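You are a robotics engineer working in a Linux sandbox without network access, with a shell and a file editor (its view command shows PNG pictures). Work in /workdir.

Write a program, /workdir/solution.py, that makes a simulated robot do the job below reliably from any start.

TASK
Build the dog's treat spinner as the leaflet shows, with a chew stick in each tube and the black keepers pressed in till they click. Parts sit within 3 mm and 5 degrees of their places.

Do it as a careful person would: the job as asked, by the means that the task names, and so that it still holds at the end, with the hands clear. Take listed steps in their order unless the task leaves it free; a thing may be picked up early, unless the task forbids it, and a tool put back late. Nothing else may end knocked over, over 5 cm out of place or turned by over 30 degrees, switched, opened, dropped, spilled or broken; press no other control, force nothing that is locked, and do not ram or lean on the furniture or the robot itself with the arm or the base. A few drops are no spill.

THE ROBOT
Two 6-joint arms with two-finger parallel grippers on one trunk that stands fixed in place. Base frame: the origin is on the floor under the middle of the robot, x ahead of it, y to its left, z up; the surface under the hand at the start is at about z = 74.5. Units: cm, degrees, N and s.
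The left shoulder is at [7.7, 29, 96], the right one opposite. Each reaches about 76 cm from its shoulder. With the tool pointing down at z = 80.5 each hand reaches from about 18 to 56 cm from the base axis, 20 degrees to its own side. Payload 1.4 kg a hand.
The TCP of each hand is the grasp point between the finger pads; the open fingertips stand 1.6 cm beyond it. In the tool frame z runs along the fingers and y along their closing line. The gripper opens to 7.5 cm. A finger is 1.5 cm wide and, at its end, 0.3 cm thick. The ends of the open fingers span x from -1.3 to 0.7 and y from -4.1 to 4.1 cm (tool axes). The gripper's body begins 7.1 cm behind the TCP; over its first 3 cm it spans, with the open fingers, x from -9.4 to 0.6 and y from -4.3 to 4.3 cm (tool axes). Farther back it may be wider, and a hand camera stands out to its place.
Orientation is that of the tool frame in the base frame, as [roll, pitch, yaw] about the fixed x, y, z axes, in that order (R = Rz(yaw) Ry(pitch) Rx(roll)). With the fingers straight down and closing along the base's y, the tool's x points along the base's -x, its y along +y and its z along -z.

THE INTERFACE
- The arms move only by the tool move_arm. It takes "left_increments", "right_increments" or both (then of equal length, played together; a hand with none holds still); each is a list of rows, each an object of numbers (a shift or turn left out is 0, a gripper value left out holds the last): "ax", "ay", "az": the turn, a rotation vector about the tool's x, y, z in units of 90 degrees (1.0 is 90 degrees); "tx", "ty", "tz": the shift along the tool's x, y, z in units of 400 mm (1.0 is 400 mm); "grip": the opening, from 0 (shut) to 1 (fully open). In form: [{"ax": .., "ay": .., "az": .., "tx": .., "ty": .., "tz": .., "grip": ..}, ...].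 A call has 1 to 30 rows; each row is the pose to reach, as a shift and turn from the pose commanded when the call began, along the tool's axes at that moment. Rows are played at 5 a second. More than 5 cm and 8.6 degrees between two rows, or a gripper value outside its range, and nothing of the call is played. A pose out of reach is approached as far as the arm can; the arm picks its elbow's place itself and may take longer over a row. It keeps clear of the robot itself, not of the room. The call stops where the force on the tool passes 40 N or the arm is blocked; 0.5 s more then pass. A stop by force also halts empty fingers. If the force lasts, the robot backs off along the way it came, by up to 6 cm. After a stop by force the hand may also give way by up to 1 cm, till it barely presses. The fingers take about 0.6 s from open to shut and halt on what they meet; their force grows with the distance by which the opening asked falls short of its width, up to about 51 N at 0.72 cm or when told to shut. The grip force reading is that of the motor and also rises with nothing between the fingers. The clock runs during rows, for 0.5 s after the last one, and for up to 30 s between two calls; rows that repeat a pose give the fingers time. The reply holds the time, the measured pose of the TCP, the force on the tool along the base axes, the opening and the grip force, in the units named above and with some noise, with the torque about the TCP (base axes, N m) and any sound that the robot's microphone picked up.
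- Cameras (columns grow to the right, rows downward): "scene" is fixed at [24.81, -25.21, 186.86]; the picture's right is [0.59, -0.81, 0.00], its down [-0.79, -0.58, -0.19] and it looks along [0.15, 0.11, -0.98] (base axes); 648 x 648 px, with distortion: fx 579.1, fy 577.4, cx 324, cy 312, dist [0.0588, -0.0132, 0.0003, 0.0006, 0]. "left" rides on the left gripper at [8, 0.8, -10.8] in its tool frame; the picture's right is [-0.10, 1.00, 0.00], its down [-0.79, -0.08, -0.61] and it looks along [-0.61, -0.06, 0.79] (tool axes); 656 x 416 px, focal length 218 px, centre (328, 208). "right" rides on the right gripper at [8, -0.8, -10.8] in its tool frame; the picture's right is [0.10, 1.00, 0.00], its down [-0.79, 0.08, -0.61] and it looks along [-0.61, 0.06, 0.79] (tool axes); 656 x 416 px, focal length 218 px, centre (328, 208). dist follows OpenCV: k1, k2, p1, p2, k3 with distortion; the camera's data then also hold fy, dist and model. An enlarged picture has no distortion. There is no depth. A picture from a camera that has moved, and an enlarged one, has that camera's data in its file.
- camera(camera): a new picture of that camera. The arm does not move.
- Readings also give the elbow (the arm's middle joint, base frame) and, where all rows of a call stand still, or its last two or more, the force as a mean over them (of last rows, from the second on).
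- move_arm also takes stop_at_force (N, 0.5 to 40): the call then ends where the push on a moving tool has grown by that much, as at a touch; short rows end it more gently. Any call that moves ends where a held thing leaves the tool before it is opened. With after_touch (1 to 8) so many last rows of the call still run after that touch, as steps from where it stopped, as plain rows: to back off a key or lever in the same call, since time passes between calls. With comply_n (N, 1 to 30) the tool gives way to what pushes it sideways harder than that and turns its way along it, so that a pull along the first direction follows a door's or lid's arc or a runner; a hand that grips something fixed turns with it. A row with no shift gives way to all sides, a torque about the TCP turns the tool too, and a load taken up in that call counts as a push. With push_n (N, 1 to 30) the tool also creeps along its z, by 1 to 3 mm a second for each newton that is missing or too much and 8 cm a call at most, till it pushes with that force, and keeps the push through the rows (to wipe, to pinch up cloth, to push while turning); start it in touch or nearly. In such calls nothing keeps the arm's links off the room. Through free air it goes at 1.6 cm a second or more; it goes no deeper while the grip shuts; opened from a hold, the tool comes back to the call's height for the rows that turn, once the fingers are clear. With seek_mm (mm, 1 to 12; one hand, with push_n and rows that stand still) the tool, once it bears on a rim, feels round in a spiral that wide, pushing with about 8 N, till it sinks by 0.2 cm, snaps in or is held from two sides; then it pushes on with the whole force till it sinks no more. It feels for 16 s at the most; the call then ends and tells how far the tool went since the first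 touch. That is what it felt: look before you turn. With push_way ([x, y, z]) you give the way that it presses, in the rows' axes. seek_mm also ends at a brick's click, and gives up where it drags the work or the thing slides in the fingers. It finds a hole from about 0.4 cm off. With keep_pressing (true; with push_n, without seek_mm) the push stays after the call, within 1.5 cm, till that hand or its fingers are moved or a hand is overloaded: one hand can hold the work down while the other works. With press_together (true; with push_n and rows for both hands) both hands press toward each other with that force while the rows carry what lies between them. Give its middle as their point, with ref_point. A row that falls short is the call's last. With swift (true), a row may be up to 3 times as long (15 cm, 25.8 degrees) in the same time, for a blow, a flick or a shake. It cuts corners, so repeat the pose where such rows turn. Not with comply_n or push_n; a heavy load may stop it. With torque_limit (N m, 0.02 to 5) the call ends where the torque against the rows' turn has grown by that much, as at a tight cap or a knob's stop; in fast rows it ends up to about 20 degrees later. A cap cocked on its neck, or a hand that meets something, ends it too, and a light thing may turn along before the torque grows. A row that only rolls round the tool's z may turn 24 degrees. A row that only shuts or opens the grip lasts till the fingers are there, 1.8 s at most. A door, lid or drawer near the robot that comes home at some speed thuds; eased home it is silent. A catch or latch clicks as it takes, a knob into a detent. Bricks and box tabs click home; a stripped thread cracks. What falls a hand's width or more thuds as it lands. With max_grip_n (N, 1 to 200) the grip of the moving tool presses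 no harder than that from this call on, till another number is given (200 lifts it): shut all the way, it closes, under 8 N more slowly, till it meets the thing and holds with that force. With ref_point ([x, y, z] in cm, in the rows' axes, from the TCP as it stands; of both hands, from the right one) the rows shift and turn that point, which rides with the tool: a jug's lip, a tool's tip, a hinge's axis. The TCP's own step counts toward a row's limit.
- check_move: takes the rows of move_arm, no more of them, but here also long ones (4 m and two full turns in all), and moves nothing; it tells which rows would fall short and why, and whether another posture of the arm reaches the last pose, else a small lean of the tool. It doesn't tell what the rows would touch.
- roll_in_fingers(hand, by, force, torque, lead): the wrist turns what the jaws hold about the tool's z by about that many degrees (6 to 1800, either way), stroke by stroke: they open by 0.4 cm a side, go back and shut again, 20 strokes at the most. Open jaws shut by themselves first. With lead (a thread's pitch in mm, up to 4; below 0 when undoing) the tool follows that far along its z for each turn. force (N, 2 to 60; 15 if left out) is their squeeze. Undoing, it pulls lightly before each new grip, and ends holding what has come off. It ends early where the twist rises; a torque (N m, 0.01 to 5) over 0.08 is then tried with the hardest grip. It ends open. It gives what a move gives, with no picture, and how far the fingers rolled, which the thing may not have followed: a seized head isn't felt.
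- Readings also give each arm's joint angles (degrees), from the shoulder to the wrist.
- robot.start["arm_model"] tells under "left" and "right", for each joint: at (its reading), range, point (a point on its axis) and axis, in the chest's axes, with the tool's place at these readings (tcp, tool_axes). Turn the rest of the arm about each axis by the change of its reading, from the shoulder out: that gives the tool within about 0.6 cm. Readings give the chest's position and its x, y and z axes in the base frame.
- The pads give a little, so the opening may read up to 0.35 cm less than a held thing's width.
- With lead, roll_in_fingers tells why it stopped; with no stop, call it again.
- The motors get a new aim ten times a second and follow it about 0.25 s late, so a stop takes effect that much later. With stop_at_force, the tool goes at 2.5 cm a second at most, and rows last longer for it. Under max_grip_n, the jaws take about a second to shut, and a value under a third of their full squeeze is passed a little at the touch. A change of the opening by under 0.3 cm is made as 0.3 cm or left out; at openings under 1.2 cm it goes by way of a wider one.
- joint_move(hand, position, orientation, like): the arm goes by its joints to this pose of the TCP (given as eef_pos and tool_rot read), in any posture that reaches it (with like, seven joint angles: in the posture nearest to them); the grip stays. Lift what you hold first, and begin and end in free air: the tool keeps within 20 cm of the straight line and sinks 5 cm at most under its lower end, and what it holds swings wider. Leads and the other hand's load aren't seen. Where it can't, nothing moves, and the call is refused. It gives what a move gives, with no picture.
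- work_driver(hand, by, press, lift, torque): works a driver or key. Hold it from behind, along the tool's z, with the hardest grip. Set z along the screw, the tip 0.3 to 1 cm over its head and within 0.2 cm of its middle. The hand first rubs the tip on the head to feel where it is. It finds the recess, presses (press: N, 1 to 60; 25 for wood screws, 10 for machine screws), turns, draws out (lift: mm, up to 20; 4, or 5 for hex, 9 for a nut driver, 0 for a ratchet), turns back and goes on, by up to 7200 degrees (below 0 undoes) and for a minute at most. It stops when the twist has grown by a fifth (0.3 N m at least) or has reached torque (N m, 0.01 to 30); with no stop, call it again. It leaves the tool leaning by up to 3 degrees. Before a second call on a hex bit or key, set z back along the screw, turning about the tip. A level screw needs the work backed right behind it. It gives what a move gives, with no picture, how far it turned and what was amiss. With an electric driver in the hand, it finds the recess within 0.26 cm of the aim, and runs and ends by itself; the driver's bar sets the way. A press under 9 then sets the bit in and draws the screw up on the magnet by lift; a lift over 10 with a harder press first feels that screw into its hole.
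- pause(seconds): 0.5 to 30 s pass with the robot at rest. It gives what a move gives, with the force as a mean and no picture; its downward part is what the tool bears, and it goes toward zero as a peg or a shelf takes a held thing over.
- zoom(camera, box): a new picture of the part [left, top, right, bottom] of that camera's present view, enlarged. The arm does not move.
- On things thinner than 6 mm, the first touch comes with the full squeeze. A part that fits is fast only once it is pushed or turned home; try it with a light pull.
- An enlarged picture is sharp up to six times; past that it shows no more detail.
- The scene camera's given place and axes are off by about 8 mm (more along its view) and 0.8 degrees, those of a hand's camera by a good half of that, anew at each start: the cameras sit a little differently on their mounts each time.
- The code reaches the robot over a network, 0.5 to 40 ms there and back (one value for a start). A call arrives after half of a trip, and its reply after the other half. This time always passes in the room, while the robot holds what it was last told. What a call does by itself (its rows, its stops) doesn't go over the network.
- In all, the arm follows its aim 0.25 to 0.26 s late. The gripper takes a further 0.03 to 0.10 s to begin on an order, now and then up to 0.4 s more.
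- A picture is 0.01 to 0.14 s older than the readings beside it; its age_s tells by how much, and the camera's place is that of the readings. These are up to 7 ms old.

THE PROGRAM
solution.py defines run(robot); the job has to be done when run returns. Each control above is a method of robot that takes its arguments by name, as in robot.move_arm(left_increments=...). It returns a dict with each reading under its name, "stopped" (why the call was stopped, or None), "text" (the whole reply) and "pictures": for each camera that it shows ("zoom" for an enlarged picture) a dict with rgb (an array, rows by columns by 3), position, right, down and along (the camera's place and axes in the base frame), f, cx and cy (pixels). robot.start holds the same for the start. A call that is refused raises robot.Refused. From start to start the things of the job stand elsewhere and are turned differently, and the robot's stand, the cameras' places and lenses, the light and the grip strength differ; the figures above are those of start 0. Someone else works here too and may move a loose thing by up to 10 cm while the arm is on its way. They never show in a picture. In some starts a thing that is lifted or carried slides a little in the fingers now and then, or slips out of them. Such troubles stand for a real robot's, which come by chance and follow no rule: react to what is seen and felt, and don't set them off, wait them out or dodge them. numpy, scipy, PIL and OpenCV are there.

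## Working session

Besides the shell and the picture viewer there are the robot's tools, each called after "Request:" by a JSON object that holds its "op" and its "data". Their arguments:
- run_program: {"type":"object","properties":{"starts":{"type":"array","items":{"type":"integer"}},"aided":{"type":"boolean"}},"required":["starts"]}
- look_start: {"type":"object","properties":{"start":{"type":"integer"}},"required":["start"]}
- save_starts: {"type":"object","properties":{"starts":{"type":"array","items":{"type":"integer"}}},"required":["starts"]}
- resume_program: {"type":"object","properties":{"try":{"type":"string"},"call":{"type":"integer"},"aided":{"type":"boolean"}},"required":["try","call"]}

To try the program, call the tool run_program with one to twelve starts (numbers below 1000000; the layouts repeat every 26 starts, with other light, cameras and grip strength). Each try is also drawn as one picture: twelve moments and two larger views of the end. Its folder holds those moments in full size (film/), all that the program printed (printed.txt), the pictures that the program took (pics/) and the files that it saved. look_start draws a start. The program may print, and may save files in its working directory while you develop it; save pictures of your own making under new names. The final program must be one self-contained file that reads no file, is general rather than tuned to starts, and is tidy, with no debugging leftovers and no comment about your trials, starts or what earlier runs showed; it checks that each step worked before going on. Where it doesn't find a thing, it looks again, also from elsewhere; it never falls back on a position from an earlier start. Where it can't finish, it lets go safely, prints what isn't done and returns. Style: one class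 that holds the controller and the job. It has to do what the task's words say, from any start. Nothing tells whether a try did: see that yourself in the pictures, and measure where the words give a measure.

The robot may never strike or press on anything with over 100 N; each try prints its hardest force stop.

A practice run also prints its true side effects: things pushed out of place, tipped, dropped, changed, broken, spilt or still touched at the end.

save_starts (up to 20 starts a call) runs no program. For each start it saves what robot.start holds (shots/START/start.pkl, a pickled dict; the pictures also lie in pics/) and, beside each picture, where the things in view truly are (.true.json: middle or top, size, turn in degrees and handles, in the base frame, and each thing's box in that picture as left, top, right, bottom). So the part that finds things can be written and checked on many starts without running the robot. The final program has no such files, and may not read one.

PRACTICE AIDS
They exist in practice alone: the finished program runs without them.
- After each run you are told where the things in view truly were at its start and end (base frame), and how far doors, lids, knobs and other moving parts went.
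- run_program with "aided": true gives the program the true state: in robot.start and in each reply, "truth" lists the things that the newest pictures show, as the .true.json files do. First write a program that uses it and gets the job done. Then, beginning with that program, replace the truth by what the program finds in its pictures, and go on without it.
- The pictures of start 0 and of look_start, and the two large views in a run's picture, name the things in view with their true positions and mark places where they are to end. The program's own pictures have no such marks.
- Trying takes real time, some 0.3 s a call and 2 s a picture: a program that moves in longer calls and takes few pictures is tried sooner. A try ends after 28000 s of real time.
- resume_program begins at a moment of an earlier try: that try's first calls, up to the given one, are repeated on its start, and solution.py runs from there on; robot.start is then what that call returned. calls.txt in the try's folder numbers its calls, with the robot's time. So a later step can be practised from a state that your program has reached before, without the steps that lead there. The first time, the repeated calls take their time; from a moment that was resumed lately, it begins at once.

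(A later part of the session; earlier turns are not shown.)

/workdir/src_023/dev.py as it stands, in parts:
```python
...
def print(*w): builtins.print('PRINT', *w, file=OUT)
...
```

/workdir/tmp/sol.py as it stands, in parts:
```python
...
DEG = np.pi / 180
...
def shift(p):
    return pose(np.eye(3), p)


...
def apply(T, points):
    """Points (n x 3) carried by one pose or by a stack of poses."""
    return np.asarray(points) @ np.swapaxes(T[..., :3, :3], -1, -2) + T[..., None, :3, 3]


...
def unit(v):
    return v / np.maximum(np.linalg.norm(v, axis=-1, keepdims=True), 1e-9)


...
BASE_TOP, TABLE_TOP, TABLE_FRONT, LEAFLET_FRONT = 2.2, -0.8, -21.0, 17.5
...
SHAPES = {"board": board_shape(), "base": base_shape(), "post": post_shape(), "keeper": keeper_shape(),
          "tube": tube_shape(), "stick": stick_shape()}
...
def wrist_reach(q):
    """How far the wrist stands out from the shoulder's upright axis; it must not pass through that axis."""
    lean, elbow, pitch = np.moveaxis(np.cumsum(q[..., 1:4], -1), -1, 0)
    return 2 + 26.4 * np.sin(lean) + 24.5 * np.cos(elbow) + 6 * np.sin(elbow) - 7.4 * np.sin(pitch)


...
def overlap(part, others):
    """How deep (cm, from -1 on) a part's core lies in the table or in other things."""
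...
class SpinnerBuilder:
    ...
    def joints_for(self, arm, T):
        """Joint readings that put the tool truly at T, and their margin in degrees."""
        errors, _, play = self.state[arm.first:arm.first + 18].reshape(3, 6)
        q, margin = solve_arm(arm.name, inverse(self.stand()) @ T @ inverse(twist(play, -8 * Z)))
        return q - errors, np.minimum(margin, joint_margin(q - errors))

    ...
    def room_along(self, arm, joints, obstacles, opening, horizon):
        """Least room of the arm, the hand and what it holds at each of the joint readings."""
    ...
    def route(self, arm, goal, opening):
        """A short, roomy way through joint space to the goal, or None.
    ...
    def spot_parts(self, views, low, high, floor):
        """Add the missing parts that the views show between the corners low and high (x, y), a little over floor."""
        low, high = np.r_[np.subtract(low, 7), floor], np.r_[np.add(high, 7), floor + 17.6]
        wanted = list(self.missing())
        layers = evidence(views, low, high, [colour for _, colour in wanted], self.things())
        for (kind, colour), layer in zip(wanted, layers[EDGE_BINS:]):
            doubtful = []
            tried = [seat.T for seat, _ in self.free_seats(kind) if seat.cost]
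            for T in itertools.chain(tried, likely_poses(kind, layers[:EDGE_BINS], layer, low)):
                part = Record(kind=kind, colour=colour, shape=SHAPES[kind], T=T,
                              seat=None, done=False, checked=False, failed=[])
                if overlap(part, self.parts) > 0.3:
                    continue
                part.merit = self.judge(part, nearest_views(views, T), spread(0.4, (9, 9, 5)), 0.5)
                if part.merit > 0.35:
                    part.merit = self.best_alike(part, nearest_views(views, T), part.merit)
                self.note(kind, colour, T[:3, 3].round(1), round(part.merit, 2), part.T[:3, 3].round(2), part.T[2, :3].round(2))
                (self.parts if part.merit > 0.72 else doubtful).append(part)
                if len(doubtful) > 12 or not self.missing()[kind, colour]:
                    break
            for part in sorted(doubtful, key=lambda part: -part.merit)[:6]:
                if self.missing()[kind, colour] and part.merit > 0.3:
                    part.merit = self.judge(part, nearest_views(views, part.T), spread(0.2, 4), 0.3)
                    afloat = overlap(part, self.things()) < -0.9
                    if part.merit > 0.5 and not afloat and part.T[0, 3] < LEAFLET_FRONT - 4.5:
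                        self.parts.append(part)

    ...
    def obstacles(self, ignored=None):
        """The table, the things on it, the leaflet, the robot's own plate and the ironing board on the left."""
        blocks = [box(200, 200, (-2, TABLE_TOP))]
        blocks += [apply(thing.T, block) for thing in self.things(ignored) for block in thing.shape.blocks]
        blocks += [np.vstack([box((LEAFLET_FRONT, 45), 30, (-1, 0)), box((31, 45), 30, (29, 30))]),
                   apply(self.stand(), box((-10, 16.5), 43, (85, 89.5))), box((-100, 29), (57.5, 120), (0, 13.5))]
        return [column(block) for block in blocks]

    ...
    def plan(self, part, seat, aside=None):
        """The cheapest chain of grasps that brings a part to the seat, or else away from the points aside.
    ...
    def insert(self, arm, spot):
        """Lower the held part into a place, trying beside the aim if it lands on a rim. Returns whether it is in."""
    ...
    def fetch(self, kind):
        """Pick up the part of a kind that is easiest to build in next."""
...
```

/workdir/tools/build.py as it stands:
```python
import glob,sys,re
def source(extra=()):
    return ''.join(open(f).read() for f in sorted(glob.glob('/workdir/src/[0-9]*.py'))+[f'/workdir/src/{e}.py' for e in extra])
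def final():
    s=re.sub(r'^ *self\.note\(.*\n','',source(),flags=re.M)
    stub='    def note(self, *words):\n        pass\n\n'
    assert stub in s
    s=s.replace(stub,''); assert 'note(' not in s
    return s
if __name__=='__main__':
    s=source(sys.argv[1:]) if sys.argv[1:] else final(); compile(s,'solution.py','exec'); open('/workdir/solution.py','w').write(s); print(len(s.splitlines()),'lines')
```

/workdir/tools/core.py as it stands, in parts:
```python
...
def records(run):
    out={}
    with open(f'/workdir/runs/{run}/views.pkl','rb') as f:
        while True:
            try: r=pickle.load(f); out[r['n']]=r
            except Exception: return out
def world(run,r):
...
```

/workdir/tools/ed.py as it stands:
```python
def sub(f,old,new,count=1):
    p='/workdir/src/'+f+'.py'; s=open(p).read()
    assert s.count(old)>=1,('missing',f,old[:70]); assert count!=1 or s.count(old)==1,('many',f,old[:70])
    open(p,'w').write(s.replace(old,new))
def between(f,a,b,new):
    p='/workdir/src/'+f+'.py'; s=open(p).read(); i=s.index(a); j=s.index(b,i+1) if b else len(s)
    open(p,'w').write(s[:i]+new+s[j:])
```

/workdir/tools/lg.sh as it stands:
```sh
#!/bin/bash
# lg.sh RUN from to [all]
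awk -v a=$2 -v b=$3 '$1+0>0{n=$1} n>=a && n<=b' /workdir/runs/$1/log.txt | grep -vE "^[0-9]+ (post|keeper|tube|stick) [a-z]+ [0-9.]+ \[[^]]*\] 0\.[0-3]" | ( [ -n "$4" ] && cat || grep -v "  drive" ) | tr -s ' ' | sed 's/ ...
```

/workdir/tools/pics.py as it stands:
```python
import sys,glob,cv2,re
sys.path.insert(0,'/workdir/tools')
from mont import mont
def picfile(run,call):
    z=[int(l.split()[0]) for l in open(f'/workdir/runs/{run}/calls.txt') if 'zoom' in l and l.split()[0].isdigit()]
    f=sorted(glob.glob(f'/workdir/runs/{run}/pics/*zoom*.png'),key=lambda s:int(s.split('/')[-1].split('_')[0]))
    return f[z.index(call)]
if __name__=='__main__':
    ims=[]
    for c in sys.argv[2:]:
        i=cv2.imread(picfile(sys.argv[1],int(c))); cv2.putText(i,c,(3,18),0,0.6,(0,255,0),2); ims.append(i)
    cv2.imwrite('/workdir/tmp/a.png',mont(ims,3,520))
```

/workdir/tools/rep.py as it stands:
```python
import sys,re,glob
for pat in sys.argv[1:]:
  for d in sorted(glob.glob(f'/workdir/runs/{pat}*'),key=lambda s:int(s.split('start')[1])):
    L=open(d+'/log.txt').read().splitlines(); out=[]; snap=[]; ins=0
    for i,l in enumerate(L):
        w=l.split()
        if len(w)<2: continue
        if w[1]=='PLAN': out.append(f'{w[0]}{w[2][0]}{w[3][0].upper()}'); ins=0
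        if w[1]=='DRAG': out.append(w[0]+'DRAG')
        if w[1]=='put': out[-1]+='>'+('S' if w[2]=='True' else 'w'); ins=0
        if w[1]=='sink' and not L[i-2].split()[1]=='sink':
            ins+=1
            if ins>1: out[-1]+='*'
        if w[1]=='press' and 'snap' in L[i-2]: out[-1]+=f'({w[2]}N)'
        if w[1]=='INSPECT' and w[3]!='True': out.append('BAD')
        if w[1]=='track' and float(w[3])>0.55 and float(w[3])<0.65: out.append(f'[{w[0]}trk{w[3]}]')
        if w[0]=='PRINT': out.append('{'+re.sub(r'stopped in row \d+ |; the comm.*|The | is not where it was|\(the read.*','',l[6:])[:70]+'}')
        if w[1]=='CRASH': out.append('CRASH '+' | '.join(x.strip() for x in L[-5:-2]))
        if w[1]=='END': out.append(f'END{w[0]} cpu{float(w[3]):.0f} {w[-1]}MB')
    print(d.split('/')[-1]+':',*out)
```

```bash
cd /workdir && cat > tmp/e.py <<'E'
import sys; sys.path.insert(0,'tools')
from ed import *
sub('60_find','''                part = Record(kind=kind, colour=colour, shape=SHAPES[kind], T=T,
''','''                sunk = max(TABLE_TOP - 0.3 - apply(T, SHAPES[kind].corners)[:, 2].min(), 0)
                part = Record(kind=kind, colour=colour, shape=SHAPES[kind], T=shift(sunk * Z) @ T,
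''')
E
python3 tmp/e.py; bash tools/lg.sh 024_start109 42 52 1 | cut -c1-200 | tail -32; echo;  bash tools/lg.sh 024_start109 595 640 | cut -c1-200; echo; bash tools/lg.sh 024_start109 424 440 | cut -c1-200
```

```text
42 post wood [2.4 36.2 0.8] 0.8 [2.33 36.12 0.93] [-0.01 1. -0.01]
42 post wood [-18.4 26.6 0.] 0.94 [-18.04 26.61 0.62] [-0.24 0.97 0.02]
42 post wood [-12.4 35. 0.8] 0.1 [-12.52 34.94 0.22] [-0.02 1. -0.01]
42 post wood [-4. 24.6 2.4] 0.0 [-3.99 24.95 2.26] [-0.24 0.97 -0.09]
42 post wood [0.4 29.8 6.4] 0.86 [0.16 30. 6.2] [0.01 0. 1.]
42 post wood [-4. 33. 2.4] 0.17 [-3.89 32.84 2.19] [0.17 0.99 -0.02]
42 post wood [-12.4 23. 0.8] 0.1 [-12.52 23.09 0.15] [0. 1. 0.]
42 post wood [-13.2 1.8 5.6] 0.93 [-13.08 1.65 6.03] [0.01 -0. 1.]
42 tube red [7.6 -48.6 1.6] 0.85 [7.67 -48.78 1.15] [-0.88 -0.47 -0.01]
42 tube yellow [-14.8 -5.8 4.] 0.93 [-14.63 -5.84 4.68] [-0.01 -0. 1.]
42 tube blue [2.8 -30.2 4.8] 0.91 [2.77 -30.17 4.92] [-0.01 0.01 1.]
42 keeper black [-12. 13. 0.8] 0.81 [-11.9 13.31 0.78] [-0.01 1. 0.01]
42 keeper black [-9.2 31.8 0.8] 0.85 [-9.22 32. 0.9] [0.01 1. 0.]
42 keeper black [-16.4 13.4 0.8] 0.94 [-16.33 13.53 0.74] [-0.02 1. -0.01]
42 keeper black [3.2 21.4 0.8] 0.84 [3.02 21.29 0.9] [0.02 1. 0.01]
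42 stick brown [-12.4 -35. 4.8] 0.95 [-12.55 -35.07 4.86] [-0.01 -0.03 1.]
42 stick brown [-12.8 -21. 4.8] 0.95 [-12.53 -21.04 4.9] [-0.01 -0.01 1.]
42 stick brown [-12.4 -27.8 4.8] 0.96 [-12.53 -27.98 4.86] [-0. 0. 1.]
42 PLAN post right 4.2 4.0 [-13.08 1.65 6.03] z [0.29 -0.41 -0.86] x [0.5 -0.71 0.5] [[-0. -0.4 -2.]]
43 drive r 4 t58 [-4.84 -51.19 30.55] err [-0.11 -0.07 -0.33 -0.31 -0.27 -0.12] F [3.3 -2.4 1.4]
44 drive r 2 t59 [-4.83 -51.26 30.55] err [0.01 -0.07 0.01 -0.03 -0.13 -0.02] F [0.1 0.8 0.7]
45 drive r 2 t60 [-4.85 -51.3 30.55] err [-0.02 -0.04 -0. 0. -0. -0.1] F [1. -0.1 1.4]
PRINT Stopped: there is no clear way
47 grip 8.1 7.5 0.0 F [0.6 -0.3 0.]
48 drive r 2 t63 [-4.96 -51.22 30.88] err [-0.05 0. -0.26 -0.2 -0.23 0.03] F [1.5 -0.6 0.4]
48 PLAN post right 4.2 4.0 [-13.08 1.65 6.03] z [-0.28 0.41 -0.87] x [-0.5 0.71 0.5] [[0. 0.4 4.2]]
49 drive r 25 t71 [-13.08 1.36 14.46] err [-0.01 -0.12 -0.03 -0.14 -0.06 -0.31] F [-0.7 0.3 0.7]
51 track post 0.94 [0.05 0.05 0.06 0.01 0.29 0.57]
52 drive r 2 t72 [-12.98 1.56 14.72] err [0.02 -0.05 0.04 -0.39 -0.14 -0.41] F [-2.4 -1.9 -0.1]

597 hold [0.93 0.92] 0.39 [0. 0. 0. 0.01 0.15 -0.]
597 centre [0.09 -0.06]
600 hold [0.92 0.91] 0.34 [0. 0. 0. 0. 0.14 -0.]
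600 in [0.1 -0.01 -0.08 -0.44 0.18 0.1]
601 grip 3.93 3.93 0.1 F [2. 0.6 0.3]
606 track stick 0.72 [-0. 0. -0. 0.01 0.02 0.01]
606 INSPECT stick True [0.93 0.9] [-0. 0. -0. 0.01 0.02 0.01]
608 swing 0.84 [0.02 -0.02 0.03 -0.19 -0.97 -0.05]
610 swing 0.8 [0.04 -0.01 0.02 -0.16 -0.5 -0.08]
612 swing 0.8 [0.04 -0.01 0.02 -0.17 -0.54 -0.12]
614 swing 0.82 [0.04 -0.01 0.02 -0.18 -0.57 -0.1]
614 PLAN stick right 8.0 2.0 [-12.55 -35.07 4.86] z [0.42 0.23 -0.88] x [-0.75 -0.45 -0.48] [[0. 0. 4.2]]
618 track stick 0.85 [-0.04 -0.02 -0.01 0.2 0.08 -0.03]
621 grip 0 1.83 15.3 F [-0.8 -0.1 -0.2]
624 hold [0.92 0.83] 0.88 [-0.06 0.02 -0.01 -0.26 -1.35 0.14]
627 grip 3.93 3.93 0.1 F [-1.6 -0.2 0.4]
630 track stick 0.81 [-0.05 -0.03 -0.01 0.1 -0.04 0.02]
630 PLAN stick right 8.1 2.0 [-12.53 -27.98 4.86] z [0.35 0.36 -0.87] x [-0.61 -0.61 -0.5] [[0. 0. 4.2]]
633 track stick 0.86 [0.01 -0.05 -0. -0.03 -0.01 -0.02]
636 grip 0 1.86 15.9 F [-2.6 0.1 0.1]
639 hold [0.93 0.81] 0.87 [-0.05 0.02 -0.02 -0.28 -0.38 0.16]
639 put True [0.02 -0.03 10.8] [0. 0. 1.] tool z [0.43 0.24 -0.87]

424 track keeper 0.88 [-0.02 0.02 0.03 0.31 -0.01 -0.76]
424 INSPECT keeper True [0.91 0.92] [-0.02 0.02 0.03 0.31 -0.01 -0.76]
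424 PLAN keeper left 17.9 4.0 [3.02 21.29 0.9] z [-0.01 0.01 -1.] x [0.35 0.94 0.01] [[0. 0.25 0.8]]
428 track keeper 0.0 [0. 0. 0. 0. 0. 0.]
428 track keeper 0.06 [-1.37 4.07 -0.36 -4.34 -20.61 -18.02]
PRINT The keeper is not where it was.
438 keeper black [1. 28.5 0.8] 0.82 [1.04 28.4 0.82] [-0.02 1. 0.]
438 PLAN keeper right 17.9 4.0 [-11.9 13.31 0.78] z [0.58 -0.05 -0.81] x [-0.81 0.05 -0.58] [[0. 0.5 0.5]]
```

```bash
cd /workdir && bash tools/lg.sh 024_start106 0 84 | grep -v " 0\.[012][0-9]* \[" | cut -c1-150; echo;  bash tools/lg.sh 024_start106 204 217 | cut -c1-200; echo; bash tools/lg.sh 024_start106 509 563 | grep -v " 0\.[012][0-9]* \[" | cut -c1-200; echo; bash tools/lg.sh 024_start108 0 84 | grep -v " 0\.[012][0-9]* \[" | cut -c1-150;  bash tools/lg.sh 024_start107 500 520 | cut -c1-150
```

```text
43 post wood [-11.6 42.2 0.8] 0.91 [-11.69 42.15 0.52] [0.26 0.97 0.]
43 post wood [4. 39. 0.8] 0.89 [3.94 38.91 0.87] [-0.03 1. -0.02]
43 post wood [-5.2 17. 1.6] 0.34 [-5.23 17.02 1.48] [0.14 0.99 -0.09]
43 post wood [-16. 35.8 1.6] 0.82 [-16. 35.88 1.5] [-0.1 0.95 -0.28]
43 tube red [4. -31.4 4.] 0.9 [3.73 -31.31 5.02] [-0. -0.01 1.]
43 tube yellow [-6.8 -25. 4.8] 0.92 [-6.63 -25.13 4.82] [-0. -0. 1.]
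43 tube blue [-5.2 -39. 4.8] 0.85 [-5.19 -39. 4.84] [-0. 0. 1.]
43 keeper black [-12. 13.8 0.] 0.3 [-11.91 13.44 0.32] [-0.3 -0.09 0.95]
43 keeper black [-11.2 13.4 0.8] 0.75 [-11.43 13.39 0.85] [0.03 1. -0.01]
43 keeper black [-16.8 7.8 0.8] 0.8 [-16.92 7.69 0.82] [0.06 1. -0.03]
43 keeper black [-17.6 31.8 0.8] 0.45 [-17.51 31.83 0.87] [-0.51 0.09 0.85]
43 keeper black [5.6 25.4 1.6] 0.85 [6.16 24.84 1.06] [-0.02 1. -0.07]
43 keeper black [-15.6 31. 4.8] 0.37 [-15.8 31.27 5.5] [-0.86 0.16 0.49]
43 stick brown [-12.4 -35. 4.8] 0.94 [-12.55 -34.84 4.83] [-0. 0.03 1.]
43 stick brown [-12.4 -21. 4.8] 0.95 [-12.53 -21.08 4.9] [0. -0.02 1.]
43 stick brown [-20.8 -44.6 0.] 0.3 [-21.04 -44.81 0.18] [-1. 0.02 0.04]
43 stick brown [-12.4 -27.8 4.8] 0.94 [-12.55 -28.11 4.9] [-0.01 -0.02 1.]
84 track post 0.89 [-0. 0.03 -0.05 0.84 0.28 0.19]
84 track post 0.59 [0.01 -0.01 -0.09 -1.29 -0.1 0.01]
84 track tube 0.89 [0.06 -0.02 -0.16 -0.27 0.31 -0.12]
84 track tube 0.93 [0.01 0.01 -0.01 -0.01 0.28 -0.12]
84 track tube 0.92 [-0.02 0.01 0.04 -0.34 0.17 0.13]
84 track keeper 0.79 [0.05 -0.01 -0.13 -0.47 0.07 -0.04]
84 keeper black [-10.2 12.2 4.8] 0.33 [-10.28 12.35 4.12] [-0.37 -0.07 0.93]
84 keeper black [-10.2 -31.8 4.8] 0.35 [-11. -31.59 3.7] [-0.66 0.26 0.71]
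84 PLAN post left 28.1 4.0 [-16. 35.88 1.5] z [0.71 -0.15 -0.69] x [-0.64 0.27 -0.72] [[0. 0.4 1.5]]

204 track post 0.94 [-0.03 0.02 0. -0.09 -0.19 -0.28]
204 INSPECT post True [0.9 0.95] [-0.03 0.02 0. -0.09 -0.19 -0.28]
204 PLAN post left 25.6 4.0 [-5.25 17.02 1.82] z [0.77 -0.13 -0.63] x [-0.64 -0.19 -0.75] [[0. 0.4 3.]]
208 track post 0.21 [0. 0.01 0.08 -0.22 -0.89 -0.39]
208 track post 0.1 [0.39 0.18 -0.29 14.17 -7.26 0.25]
PRINT The post is not where it was.
217 track keeper 0.73 [-0. -0.09 -0.02 0.08 0.71 -0.64]
217 track keeper 0.9 [-0.02 -0.08 0.01 -1.08 -1.28 0.87]
217 track keeper 0.86 [0.02 0.02 -0.03 0.58 0.56 0.]
217 post wood [-5.2 17. 1.6] 0.88 [-5.21 16.99 1.81] [-0.52 0.85 -0.01]
217 keeper black [-18.4 29.4 0.] 0.33 [-18.74 29.77 -0.17] [-0.59 -0.01 0.81]
217 keeper black [5.2 24.2 2.4] 0.19 [5.68 24.86 1.13] [-0.37 -0.18 0.91]
217 keeper black [-18.4 29.4 1.6] 0.76 [-18.7 29.74 1.45] [-0.96 -0.01 -0.28]
217 PLAN post left 23.6 4.0 [-5.21 16.99 1.81] z [0.77 0.35 -0.54] x [-0.64 0.39 -0.66] [[0. 0.4 1.5]]

509 track tube 0.79 [0.05 -0.05 0.05 0.1 -0.61 0.54]
509 INSPECT tube True [0.81 0.95] [0.05 -0.05 0.05 0.1 -0.61 0.54]
509 PLAN keeper left 21.8 1.4 [-18.7 29.74 1.45] z [-0.24 0.18 -0.95] x [-0.81 -0.57 0.09] [[-1.5 -0.2 0.5]]
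PRINT The keeper is not where it was.
522 keeper black [-19.1 30.9 0.] 0.33 [-19.01 31.08 0.04] [0.02 0.83 -0.56]
522 keeper black [-29.5 16.9 5.6] 0.46 [-29.63 17.06 6.44] [-0.77 0.14 -0.62]
522 keeper black [-31.5 16.5 2.4] 0.5 [-31.53 16.44 2.69] [-0.73 0.04 0.69]
522 keeper black [-31.9 18.5 3.2] 0.5 [-32.17 18.62 4.14] [-0.75 -0.43 0.51]
522 keeper black [-29.9 18.9 6.4] 0.44 [-30.3 19.23 6.67] [-0.62 -0.38 0.69]
522 keeper black [-27.5 16.5 4.8] 0.32 [-27.59 16.35 4.68] [-0.48 0.16 0.86]
522 keeper black [-30.7 18.9 6.4] 0.42 [-30.8 19.03 6.09] [0.27 0.42 0.87]
522 keeper black [-27.9 18.9 6.4] 0.39 [-28.28 19.26 6.9] [-0.11 0.51 0.85]
563 track keeper 0.91 [-0.41 0.1 0.03 0.93 -0.02 8.74]
563 track keeper 0.92 [-0.02 0.04 -0.02 0.46 -0.28 -0.27]
563 track keeper 0.67 [-0.02 -0.02 -0.06 0.13 0.54 -1.02]
563 track stick 0.94 [0.04 0.04 0.01 0.09 0.13 0.07]
563 track stick 0.95 [0.02 -0.01 0. -0.05 0.09 -0.19]
563 track stick 0.93 [0.05 0.04 -0.01 0.14 -0.09 -0.15]
563 keeper black [-19.2 31. 0.] 0.78 [-19.42 30.85 0.41] [-0.05 0.06 -1.]
563 PLAN keeper left 44.4 4.0 [-11.84 13.4 0.86] z [0.55 0.15 -0.82] x [-0.79 -0.23 -0.57] [[0. 0.5 0.5]]

43 post wood [3.6 37. 0.8] 0.86 [3.68 36.99 0.88] [0.09 1. 0.]
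43 post wood [-18. 6.6 0.8] 0.86 [-17.63 6.3 0.86] [0.09 0.98 0.18]
43 post wood [4.4 27. 0.8] 0.84 [4.65 26.96 0.94] [-0.06 1. -0.]
43 post wood [-17.6 13.8 0.8] 0.77 [-17.2 13.67 0.93] [-0.08 0.98 -0.2]
43 tube red [1.6 -36.6 4.8] 0.82 [1.51 -36.81 4.81] [-0. -0. 1.]
43 tube yellow [-0.4 -18.6 4.8] 0.87 [-0.51 -18.63 4.67] [-0. 0.01 1.]
43 tube blue [-5.2 -27. 4.8] 0.91 [-5.31 -26.91 4.82] [0. -0. 1.]
43 keeper black [1.6 31. 0.8] 0.34 [1.5 30.91 0.71] [-0.31 0.95 0.04]
43 keeper black [-12. -1. 0.] 0.85 [-11.71 -0.98 0.87] [0.01 1. 0.02]
43 keeper black [2.8 22.2 0.8] 0.73 [2.84 22.19 0.93] [-0.01 1. -0.02]
43 keeper black [-14. 42.2 0.] 0.73 [-13.63 42.4 0.54] [-0.21 -0.97 0.14]
43 keeper black [0.8 29. 1.6] 0.35 [0.69 29.22 1.85] [-1. 0.01 0.03]
43 stick brown [-12.8 -21. 4.8] 0.89 [-12.48 -21.04 4.79] [0.01 -0.01 1.]
43 stick brown [-12.4 -35. 4.8] 0.93 [-12.51 -34.92 4.76] [0. 0.02 1.]
43 stick brown [-12.4 -27.8 4.8] 0.94 [-12.54 -28. 4.86] [-0.01 0. 1.]
84 track post 0.79 [-0.02 0. 0.15 0.29 1.86 -0.35]
84 track post 0.9 [-0. 0.02 -0.02 1.99 1.23 0.14]
84 track tube 0.9 [0.02 0. 0.09 -0.28 0.56 -0.26]
84 track tube 0.88 [-0. 0.01 0.1 -0.01 0.02 0.09]
84 track tube 0.9 [0.01 0. 0.03 -0.11 0.43 -0.17]
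84 track keeper 0.75 [0.01 -0.01 -0.11 0.01 0.24 -0.6]
84 keeper black [1.4 31. 0.] 0.78 [1.49 30.87 0.71] [-0.06 1. 0.05]
84 PLAN post right 7.3 4.0 [-17.63 6.3 0.86] z [-0.53 0.35 -0.77] x [0.72 -0.29 -0.63] [[0. 0.4 4.2]]
500 hold [0.95 0.] 0.74 [-0. -0. 0. -0.02 -0.03 -0.01]
500 in [-0.02 -0.1 0.13 -0.04 0.26 0.08]
501 grip 6.0 6.02 0.0 F [1. 0. -1.1]
504 track keeper 0.78 [-0.04 0.13 -0.12 0.02 0.08 -0.52]
504 PLAN keeper left 6.4 4.0 [-12.56 31.78 1.61] z [-0. 0.42 -0.91] x [-0.01 -0.91 -0.42] [[-0. -0.5 0.8]]
507 track keeper 0.5 [0.02 -0.1 -0.28 -0.13 0.14 0.71]
507 track keeper 0.5 [0.04 0. -0.38 0.14 -0.48 0.13]
PRINT The keeper is not where it was.
516 track keeper 0.81 [-0.03 0.01 -0.05 -0.12 -0.89 -0.72]
516 keeper black [-13. 31.8 2.4] 0.9 [-12.52 31.74 1.27] [-0.04 0. 1.]
516 PLAN keeper left 6.4 4.0 [-12.52 31.74 1.27] z [-0.04 0.42 -0.91] x [-0.02 -0.91 -0.42] [[-0. -0.25 1.]]
519 track keeper 0.56 [0.01 -0.01 0.05 0.02 -0.81 1.4]
```

```bash
cd /workdir && cat > tmp/e.py <<'E'
import sys; sys.path.insert(0,'tools')
from ed import *
sub('60_find','''                if overlap(part, self.parts) > 0.3:''','''                if T[0, 3] < TABLE_FRONT - 2 or overlap(part, self.parts) > 0.3:''')
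E
python3 tmp/e.py; python3 tools/build.py dev; rm -rf runs/022*/pics runs/022*/film; df -h /workdir | tail -1; free -g | head -2; nproc
```

```text
2024 lines
/dev/vda        252G  3.6G   78G   5% /
               total        used        free      shared  buff/cache   available
Mem:               3           0           3           0           0           3
2
```

Request:
{"op": "run_program", "data": {"starts": [110,111,112,113,104]}}

```text
start 110: the program ran to its end; ended at 1166 s after 997 calls; force stops 0; side effects: none; picture: runs/025_start110/film.png
truly, at the start (base frame, cm): forked post middle [32.4, 38.0, 75.9], turned 0.0 degrees; forked post middle [34.8, 26.3, 76.9], turned 0.0 degrees; forked post middle [56.0, 26.0, 76.2], turned -31.0 degrees; forked post middle [39.8, 3.2, 76.2], turned -87.0 degrees; treat tube middle [52.6, -50.9, 76.4], turned 175.0 degrees; chew stick middle [38.2, -23.5, 80.1], turned -90.0 degrees; treat tube middle [34.6, -10.7, 80.0], turned -133.0 degrees; chew stick middle [38.2, -30.5, 80.1], turned -90.0 degrees; treat tube middle [52.7, -31.4, 80.0], turned -69.0 degrees; chew stick middle [38.2, -37.5, 80.1], turned -90.0 degrees; axle keeper middle [54.9, 35.3, 76.2], turned 105.0 degrees; axle keeper middle [42.7, 20.8, 76.2], turned -5.0 degrees; axle keeper middle [37.3, 11.6, 76.2], turned -154.0 degrees; axle keeper middle [52.6, 20.7, 76.2], turned 73.0 degrees; spinner base middle [50.7, -2.5, 76.4], turned -90.0 degrees; spinner work board middle [50.7, -2.5, 75.9], turned -90.0 degrees
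truly, at the end (base frame, cm): forked post middle [50.7, -5.6, 82.1], turned -90.0 degrees; forked post middle [50.7, -11.8, 82.1], turned 90.0 degrees; forked post middle [50.7, 0.6, 82.1], turned -90.0 degrees; forked post middle [50.7, 6.8, 82.1], turned -90.0 degrees; treat tube middle [50.7, 3.8, 84.6], turned -90.0 degrees; chew stick middle [50.7, -2.5, 86.1], turned -121.0 degrees; treat tube middle [50.7, -2.5, 84.6], turned -90.0 degrees; chew stick middle [50.7, -8.7, 86.1], turned 21.0 degrees; treat tube middle [50.7, -8.8, 84.6], turned 90.0 degrees; chew stick middle [50.8, 3.6, 86.1], turned -90.0 degrees; axle keeper middle [50.7, 0.6, 88.5], turned 90.0 degrees; axle keeper middle [50.7, -11.8, 88.5], turned -90.0 degrees; axle keeper middle [50.7, -5.6, 88.5], turned 89.0 degrees; axle keeper middle [50.7, 6.8, 88.5], turned 90.0 degrees; tea towel middle [25.0, 75.2, 88.2], its own corners [[8.3, 86.5, 88.0], [8.5, 86.1, 88.2], [9.2, 86.2, 88.3], [9.6, 86.2, 88.6]], 27% lying open; ironing board middle [15.0, 75.0, 43.9], turned 0.0 degrees

start 111: the program ran to its end; ended at 1066 s after 906 calls; force stops 0; side effects: none; picture: runs/025_start111/film.png
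truly, at the start (base frame, cm): forked post middle [42.9, 5.5, 76.2], turned 31.0 degrees; forked post middle [37.7, 20.4, 76.0], turned 0.0 degrees; forked post middle [43.7, 38.7, 76.5], turned 52.0 degrees; forked post middle [57.3, 17.6, 81.5], turned 156.0 degrees; treat tube middle [60.8, -46.2, 80.0], turned 67.0 degrees; chew stick middle [43.2, -28.5, 80.1], turned -90.0 degrees; treat tube middle [40.4, -18.8, 80.0], turned 10.0 degrees; chew stick middle [43.2, -35.5, 80.1], turned -90.0 degrees; treat tube middle [52.0, -51.5, 79.2], turned -112.0 degrees; chew stick middle [43.2, -42.5, 80.1], turned -90.0 degrees; axle keeper middle [60.7, 27.4, 76.2], turned 80.0 degrees; axle keeper middle [39.3, 32.5, 76.2], turned 165.0 degrees; axle keeper middle [36.0, -7.6, 75.7], turned -169.0 degrees; axle keeper middle [58.1, 10.8, 76.2], turned -126.0 degrees; tea towel middle [30.0, 70.2, 88.2], its own corners [[13.3, 81.5, 88.0], [13.5, 81.1, 88.2], [14.2, 81.2, 88.3], [14.6, 81.2, 88.6]], 27% lying open; ironing board middle [20.0, 70.0, 43.9], turned 0.0 degrees
truly, at the end (base frame, cm): forked post middle [55.7, -4.4, 82.1], turned -90.0 degrees; forked post middle [55.7, -16.8, 82.1], turned 90.0 degrees; forked post middle [55.7, 1.8, 82.1], turned -90.0 degrees; forked post middle [55.7, -10.6, 82.1], turned 90.0 degrees; treat tube middle [55.8, -1.4, 84.6], turned 90.0 degrees; chew stick middle [55.8, -7.5, 86.1], turned -91.0 degrees; treat tube middle [55.7, -7.6, 84.6], turned 90.0 degrees; chew stick middle [55.6, -13.8, 86.1], turned -61.0 degrees; treat tube middle [55.7, -13.8, 84.6], turned -91.0 degrees; chew stick middle [55.7, -1.4, 86.1], turned -75.0 degrees; axle keeper middle [55.7, 1.8, 88.5], turned 90.0 degrees; axle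 keeper middle [55.7, -16.8, 88.5], turned -90.0 degrees; axle keeper middle [55.7, -10.6, 88.5], turned 90.0 degrees; axle keeper middle [55.7, -4.4, 88.5], turned 90.0 degrees; tea towel middle [30.0, 70.2, 88.2], its own corners [[13.3, 81.5, 88.0], [13.5, 81.1, 88.2], [14.2, 81.2, 88.3], [14.6, 81.2, 88.6]], 27% lying open; ironing board middle [20.0, 70.0, 43.9], turned 0.0 degrees

start 112: the program ran to its end; ended at 803 s after 727 calls; force stops 0; side effects: none; picture: runs/025_start112/film.png
truly, at the start (base frame, cm): forked post middle [57.6, 38.7, 76.2], turned -94.0 degrees; forked post middle [46.1, 33.0, 77.9], turned -145.0 degrees; forked post middle [60.7, 48.6, 76.2], turned -86.0 degrees; forked post middle [41.7, 23.4, 76.8], turned 90.0 degrees; treat tube middle [60.4, -32.1, 80.0], turned -11.0 degrees; chew stick middle [43.2, -13.5, 80.1], turned -90.0 degrees; treat tube middle [42.3, 1.2, 80.0], turned -101.0 degrees; chew stick middle [43.2, -20.5, 80.1], turned -90.0 degrees; treat tube middle [60.5, -21.1, 80.0], turned 62.0 degrees; chew stick middle [43.2, -27.5, 80.1], turned -90.0 degrees; axle keeper middle [37.2, 39.7, 75.4], turned 164.0 degrees; axle keeper middle [42.0, 17.2, 76.2], turned -119.0 degrees; axle keeper middle [40.8, 8.8, 76.2], turned 15.0 degrees; axle keeper middle [57.3, 28.8, 76.2], turned -102.0 degrees; tea towel middle [30.0, 85.2, 88.2], its own corners [[13.3, 96.5, 88.0], [13.5, 96.1, 88.2], [14.2, 96.2, 88.3], [14.6, 96.2, 88.6]], 27% lying open; ironing board middle [20.0, 85.0, 43.9], turned 0.0 degrees
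truly, at the end (base frame, cm): forked post middle [55.7, 10.6, 82.1], turned -90.0 degrees; forked post middle [55.7, -1.8, 82.1], turned 90.0 degrees; forked post middle [55.7, 16.8, 82.1], turned -89.0 degrees; forked post middle [55.7, 4.4, 82.1], turned -90.0 degrees; treat tube middle [55.7, 13.7, 84.6], turned -90.0 degrees; chew stick middle [55.6, 13.6, 86.1], turned -60.0 degrees; treat tube middle [55.7, 7.5, 84.6], turned -90.0 degrees; chew stick middle [55.7, 7.7, 86.1], turned -90.0 degrees; treat tube middle [55.7, 1.3, 84.6], turned 90.0 degrees; chew stick middle [55.7, 1.2, 86.1], turned -15.0 degrees; axle keeper middle [55.7, 10.6, 88.5], turned 90.0 degrees; axle keeper middle [55.7, 4.4, 88.5], turned 90.0 degrees; axle keeper middle [55.7, -1.8, 88.5], turned -90.0 degrees; axle keeper middle [55.7, 16.8, 88.5], turned 90.0 degrees; tea towel middle [30.0, 85.2, 88.2], its own corners [[13.3, 96.5, 88.0], [13.5, 96.1, 88.2], [14.2, 96.2, 88.3], [14.6, 96.2, 88.6]], 27% lying open

start 113: the program ran to its end; ended at 1078 s after 945 calls; force stops 0; side effects: none; picture: runs/025_start113/film.png
truly, at the start (base frame, cm): forked post middle [60.7, 15.0, 76.2], turned 28.0 degrees; forked post middle [60.9, 25.1, 76.2], turned -3.0 degrees; forked post middle [57.7, 26.9, 78.0], turned -149.0 degrees; forked post middle [39.1, 0.1, 76.2], turned -16.0 degrees; treat tube middle [59.7, -34.1, 80.0], turned -84.0 degrees; chew stick middle [43.2, -28.5, 80.1], turned -90.0 degrees; treat tube middle [41.3, -14.7, 80.0], turned -172.0 degrees; chew stick middle [43.2, -35.5, 80.1], turned -90.0 degrees; treat tube middle [55.0, -46.1, 80.0], turned -165.0 degrees; chew stick middle [43.2, -42.5, 80.1], turned -90.0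 degrees; axle keeper middle [56.1, 30.8, 76.2], turned 81.0 degrees; axle keeper middle [39.8, 34.9, 75.4], turned 99.0 degrees; axle keeper middle [47.4, 17.3, 76.2], turned 15.0 degrees; axle keeper middle [42.9, 7.3, 76.2], turned 10.0 degrees; spinner work board middle [55.7, -7.5, 75.9], turned -90.0 degrees; spinner base middle [55.7, -7.5, 76.4], turned -90.0 degrees
truly, at the end (base frame, cm): forked post middle [55.7, -4.4, 82.1], turned -90.0 degrees; forked post middle [55.7, 1.8, 82.1], turned -90.0 degrees; forked post middle [55.7, -10.6, 82.1], turned 90.0 degrees; forked post middle [55.7, -16.8, 82.1], turned 90.0 degrees; treat tube middle [55.7, -1.3, 84.6], turned -90.0 degrees; chew stick middle [55.8, -13.7, 86.1], turned -75.0 degrees; treat tube middle [55.8, -7.6, 84.6], turned -90.0 degrees; chew stick middle [55.7, -7.5, 86.1], turned -15.0 degrees; treat tube middle [55.7, -13.7, 84.6], turned -90.0 degrees; chew stick middle [55.7, -1.4, 86.1], turned -14.0 degrees; axle keeper middle [55.7, 1.8, 88.5], turned 90.0 degrees; axle keeper middle [55.7, -4.4, 88.5], turned 90.0 degrees; axle keeper middle [55.7, -10.6, 88.5], turned 90.0 degrees; axle keeper middle [55.7, -16.8, 88.5], turned -90.0 degrees; ironing board middle [20.0, 70.0, 43.9], turned 0.0 degrees

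start 104: the program ran to its end; ended at 801 s after 757 calls; force stops 0; side effects: none; picture: runs/025_start104/film.png
truly, at the start (base frame, cm): forked post middle [54.1, 8.8, 81.5], turned 98.0 degrees; forked post middle [34.3, 20.0, 76.7], turned 0.0 degrees; forked post middle [51.4, 21.4, 76.2], turned 82.0 degrees; forked post middle [53.7, 32.4, 76.2], turned -122.0 degrees; treat tube middle [44.7, -54.8, 76.4], turned -13.0 degrees; chew stick middle [38.2, -28.5, 80.1], turned -90.0 degrees; treat tube middle [53.7, -30.2, 80.0], turned -141.0 degrees; chew stick middle [38.2, -35.5, 80.1], turned -90.0 degrees; treat tube middle [52.7, -38.9, 80.0], turned 133.0 degrees; chew stick middle [38.2, -42.5, 80.1], turned -90.0 degrees; axle keeper middle [32.9, 34.9, 75.7], turned 100.0 degrees; axle keeper middle [35.6, 5.3, 76.2], turned 93.0 degrees; axle keeper middle [57.5, 12.2, 76.2], turned -69.0 degrees; axle keeper middle [38.2, 13.2, 76.6], turned -90.0 degrees; tea towel middle [25.0, 70.2, 88.2], its own corners [[8.3, 81.5, 88.0], [8.5, 81.1, 88.2], [9.2, 81.2, 88.3], [9.6, 81.2, 88.6]], 27% lying open; spinner base middle [50.7, -7.5, 76.4], turned -90.0 degrees
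truly, at the end (base frame, cm): forked post middle [50.7, -10.6, 82.1], turned 90.0 degrees; forked post middle [50.7, -4.4, 82.1], turned -90.0 degrees; forked post middle [50.7, 1.8, 82.1], turned -90.0 degrees; forked post middle [50.7, -16.8, 82.1], turned 91.0 degrees; treat tube middle [50.7, -1.3, 84.6], turned 90.0 degrees; chew stick middle [50.7, -13.7, 86.1], turned -91.0 degrees; treat tube middle [50.8, -7.5, 84.6], turned -90.0 degrees; chew stick middle [50.6, -7.6, 86.1], turned 16.0 degrees; treat tube middle [50.7, -13.7, 84.6], turned -90.0 degrees; chew stick middle [50.7, -1.4, 86.1], turned -77.0 degrees; axle keeper middle [50.7, -10.6, 88.5], turned -90.0 degrees; axle keeper middle [50.7, -4.4, 88.5], turned 90.0 degrees; axle keeper middle [50.7, 1.8, 88.5], turned 90.0 degrees; axle keeper middle [50.7, -16.8, 88.5], turned -88.0 degrees; tea towel middle [25.0, 70.2, 88.2], its own corners [[8.3, 81.5, 88.0], [8.5, 81.1, 88.2], [9.2, 81.2, 88.3], [9.6, 81.2, 88.6]], 27% lying open; ironing board middle [15.0, 70.0, 43.9], turned 0.0 degrees
```

```bash
cd /workdir && cat > tools/sum.sh <<'E'
python3 tools/rep.py $1; for r in runs/$1*; do echo -n "$r snaps $(grep -c 'EXTRA.*heard.*\(snap\|click\)' $r/log.txt) thuds $(grep -c 'EXTRA.*thud' $r/log.txt) swing: "; grep swing $r/log.txt | tail -12 | awk '{gsub(/[\[\]]/," "); printf "%.1f ", $8}'; echo; done
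E
bash tools/sum.sh 025
```

```text
025_start104: 42pL>w 64pR>S 96pR>S 126pL>w 148pL>S 179pL {post.} 192pL>w 214pL>S 244tR 248tR>w 270tR>S 303tR>S 336tR>S 370kR>S(17N) 406kR>S(17N) 474kL>w 499kR>S(17N) 537kL>S(14N) 574sR>S 628sR>S 669sR>S {spinner is built.} END756 cpu75 667MB
025_start110: 42pL>w 64pR>S 95pL {Stopped: there is no clear way} 102pL>w 123pL>w 152pL>S** 211pL>w 233pL>S** 297kL>w 319DRAG 338pR>w 359pL>S 391tR>w 414tL>S 448tR>S 482tR>S 516kL>w 538kR>S(17N) 584kL>w 610kR>S(17N) 651kL>w 673kL>S(14N) 708kL>w 729kL>S(17N) 774sR>S {Stopped: (right hand): the held thing left the tool} {stick.} 796sR>S 837sR>S 889sR>w 918sR>S {spinner is built.} END996 cpu95 660MB
025_start111: 42pR>S 76pL {Stopped: there is no clear way} 83pL {Stopped: there is no clear way} 89pL>S 123pL>w 145pL>w 175pL>S 208pL>w 230pR>S 267tR>S 302tR>S 335tR>S 369kL>w 391kR>S*(14N) 448kL>w 471kR>w 493kL>w 518kR>S(17N) 585DRAG 601DRAG {keeper.} 616kL>w 642kR>S(17N) 686kL>S(14N) 722sR>S 765sR>S 818sR>S {spinner is built.} END905 cpu107 645MB
025_start112: 43pL>w 65pR>S 97pL>S 128pL>S 168DRAG 184pL>S 215tR>w 237tL>S 272tL>S 305tR>S 339kR>S(14N) 373kL>w 395kL>S(14N) 430kL>w 451kL>S(14N) 487kL>w 510kL>S(14N) 546sL>S 588sL>S 638sR>S [717trk0.59] {spinner is built.} END726 cpu63 634MB
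025_start113: 83pR>w 105pR>S 137pL>S 171pL>w 195pL>w 223pL>S 298pL>w 320pL>S 353tR>S 387tR {Stopped: (right hand): the held thing left the tool} {tube.} 405tR>S 438tR>S 472kR>S(14N) 507kL>w 534kR>S(17N) 591kL>w 613kL>w 637kR>S(14N) 703kL>w 725kL>S(14N) 761sR>S 807sR>S 860sR>S {spinner is built.} END944 cpu114 862MB
runs/025_start104 snaps 4 thuds 0 swing: -1.2 -0.7 -0.7 -0.7 -1.7 -1.7 -1.7 -1.7 -1.3 -1.2 -1.2 -1.3 
runs/025_start110 snaps 4 thuds 1 swing: -1.0 -1.1 -1.0 -1.0 -0.9 -0.6 -0.6 -0.8 -0.6 -0.7 -0.7 -0.7 
runs/025_start111 snaps 4 thuds 0 swing: 0.2 0.2 0.2 0.2 -1.1 -1.1 -1.1 -1.1 -1.4 -1.7 -1.6 -1.5 
runs/025_start112 snaps 4 thuds 0 swing: -0.8 -1.9 -3.3 -0.7 -1.3 -1.5 -1.3 -1.3 -0.7 -0.7 -0.7 -0.8 
runs/025_start113 snaps 4 thuds 0 swing: -0.5 -0.5 -0.5 -0.5 -1.3 -1.3 -1.3 -1.3 -0.1 -0.1 -0.1 -0.2 
```

```bash
cd /workdir && bash tools/lg.sh 025_start111 74 92 1 | cut -c1-170; bash tools/lg.sh 025_start110 93 104 1 | cut -c1-170;  cat > tmp/q.py <<'E'
import sys; sys.path.insert(0,'tools')
from core import *
np.set_printoptions(precision=2,suppress=True,linewidth=200)
for run,n in (('025_start111',76),('025_start110',95)):
    R=records(run); r=R[n]; b,arm=world(run,r)
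    class Stop(Exception): pass
    def pick(plan):
        a=plan.arm; planned=plan.part.T@plan.grasp; above=shift(3.5*unit(Z-planned[2,1]*planned[:3,1]))
        q=b.joints_for(a,above@planned)[0]; op=min(plan.width+2,7.5); ob=b.obstacles()
        print(a.name,'start',a.q/DEG,'goal',q/DEG,wrist_reach(a.q),wrist_reach(q),'room',b.room_along(a,q[None],ob,op,2.5),b.room_along(a,q[None],ob,7.5,2.5),b.room_along(a,q[None],ob,4.6,2.5), b.route(a,q,op) is not None)
        for k,o in enumerate(ob):
            x=b.room_along(a,q[None],[o],op,2.5)[0]
            if x<1: print('  ',k,x,o.low,o.high)
    b.pick=pick; b.fetch('post')
E
python3 tmp/q.py
```

```text
74 drive r 29 t102 [-2.88 -8.81 18.69] err [0.06 0.09 0.24 0.19 -0.3 -0.07] F [0.6 -0.7 1.]
76 track post 0.91 [0.09 -0.01 -0.06 -0.4 -0.76 -0.08]
76 INSPECT post True [0.95 0.97] [0.09 -0.01 -0.06 -0.4 -0.76 -0.08]
76 PLAN post left 19.9 1.8 [-12.09 46.18 1.22] z [0.51 -0.4 -0.76] x [-0.6 0.47 -0.65] [[0. 0. -2.]]
77 drive r 19 t110 [-24.26 -45.42 40.38] err [0.01 -0.07 -0.06 0.24 -0.08 0.03] F [0.6 -0.9 -0.7]
78 drive l 5 t112 [-24.6 60.75 46.13] err [-0.06 0.06 0.04 0.24 -0.19 0.08] F [-0.4 -0.1 -1.9]
79 drive l 5 t113 [-24.56 60.62 51.19] err [-0.07 0.01 0.06 0.04 0.03 -0.02] F [-0.8 -1.4 -3.2]
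80 drive l 2 t114 [-24.62 60.61 52.25] err [-0.09 0.02 0.07 -0.04 -0.04 0.02] F [-0.2 -0.8 -3.2]
PRINT Stopped: there is no clear way
82 grip 8.11 7.51 0.1 F [-0.7 -0.6 -1.5]
83 drive l 2 t118 [-24.62 60.61 52.24] err [0. 0. -0.02 -0.07 0.07 0.] F [0.1 1.1 0.4]
83 PLAN post left 21.4 1.8 [-12.09 46.18 1.22] z [0.51 -0.4 -0.76] x [-0.6 0.47 -0.65] [[-1. 0. -2.]]
84 drive l 2 t123 [-24.62 60.61 52.24] err [0. -0. 0. 0. -0. -0.] F [0.5 0.3 1.4]
85 drive l 2 t124 [-24.62 60.61 52.24] err [0. -0. 0. 0. -0. -0.] F [0.7 1.2 1.2]
86 drive l 2 t125 [-24.62 60.61 52.24] err [0. -0. 0. 0. -0. -0.] F [0.8 0.3 0.9]
PRINT Stopped: there is no clear way
88 grip 8.11 7.51 0.0 F [0.4 1. 1.6]
89 drive l 2 t128 [-24.62 60.61 52.24] err [0. -0. 0. 0. 0. -0.] F [0.2 0.3 0.]
89 PLAN post left 22.2 4.0 [1.55 25.06 6.24] z [0.86 -0.37 -0.34] x [-0.31 0.15 -0.94] [[0. 0.4 3.]]
90 drive l 27 t138 [0.32 25.53 13.02] err [0.02 0. -0.06 0.1 -0.02 0.16] F [-0.4 0.7 1.1]
92 track post 0.92 [0.26 -0.18 -0.03 -0.22 0.6 -0.68]
93 drive r 11 t119 [-5.9 -14.57 16.47] err [0.02 -0.11 -0.07 0.11 0.04 -0.17] F [3.3 0.5 0.3]
95 track post 0.84 [-0.02 -0.01 0.01 -0.38 -0.28 0.98]
95 INSPECT post True [0.89 0.87] [-0.02 -0.01 0.01 -0.38 -0.28 0.98]
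95 PLAN post left 18.4 4.0 [-18.32 40.58 0.71] z [0.27 -0.49 -0.83] x [-0.08 0.85 -0.53] [[0. 0. 0.]]
96 drive r 17 t124 [-18.8 -50.39 40.17] err [0.23 -0.09 -0.16 0.25 -0.23 -0.21] F [0.7 0.1 -0.1]
97 drive l 5 t126 [-19.23 55.9 45.79] err [-0.15 0.09 0.09 0.13 -0.15 0.1] F [-0.5 -0.7 -1.7]
98 drive l 5 t128 [-19.29 56.06 50.75] err [0. 0.09 -0.04 -0. 0. -0.1] F [-0.9 -0.3 -2.2]
99 drive l 2 t129 [-19.27 56.15 51.82] err [0.03 0.08 0.07 -0. 0. 0.1] F [-0.3 -1.4 -2.3]
PRINT Stopped: there is no clear way
101 grip 6.609999999999999 6.59 0.1 F [-0.6 -1.4 0.3]
102 drive l 2 t132 [-19.28 56.15 51.83] err [0. 0. -0. 0. -0. 0.] F [0.3 -0.6 -0.6]
102 PLAN post left 18.8 4.0 [-18.32 40.58 0.71] z [0.2 -0. -0.98] x [0.2 -0.98 0.04] [[0. 0.4 0.]]
103 drive l 22 t139 [-19.2 40.41 5.65] err [0.05 -0.03 0.13 0.09 0.1 -0.24] F [-0.5 0.7 0.8]
left start [ 42. -15.   0. -40.   0.   0.] goal [ 20.84  25.85  28.81 -77.34 -34.26 -48.92] 23.341170810499044 35.43140760084332 room [0.33] [0.33] [0.33] False
   10 0.7500084042549133 [-17.55  42.64 -30.  ] [-7.91 50.71  3.24]
   35 0.33481454849243164 [-100.    57.5  -30. ] [ 29.  120.   13.5]
left start [ 42. -15.   0. -40.   0.   0.] goal [  31.26   11.56   47.68  -58.1   -35.02 -114.57] 23.341170810499044 24.83117673389406 room [0.39] [0.39] [0.39] False
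   35 0.39310693740844727 [-100.    57.5  -30. ] [ 29.  120.   13.5]
```

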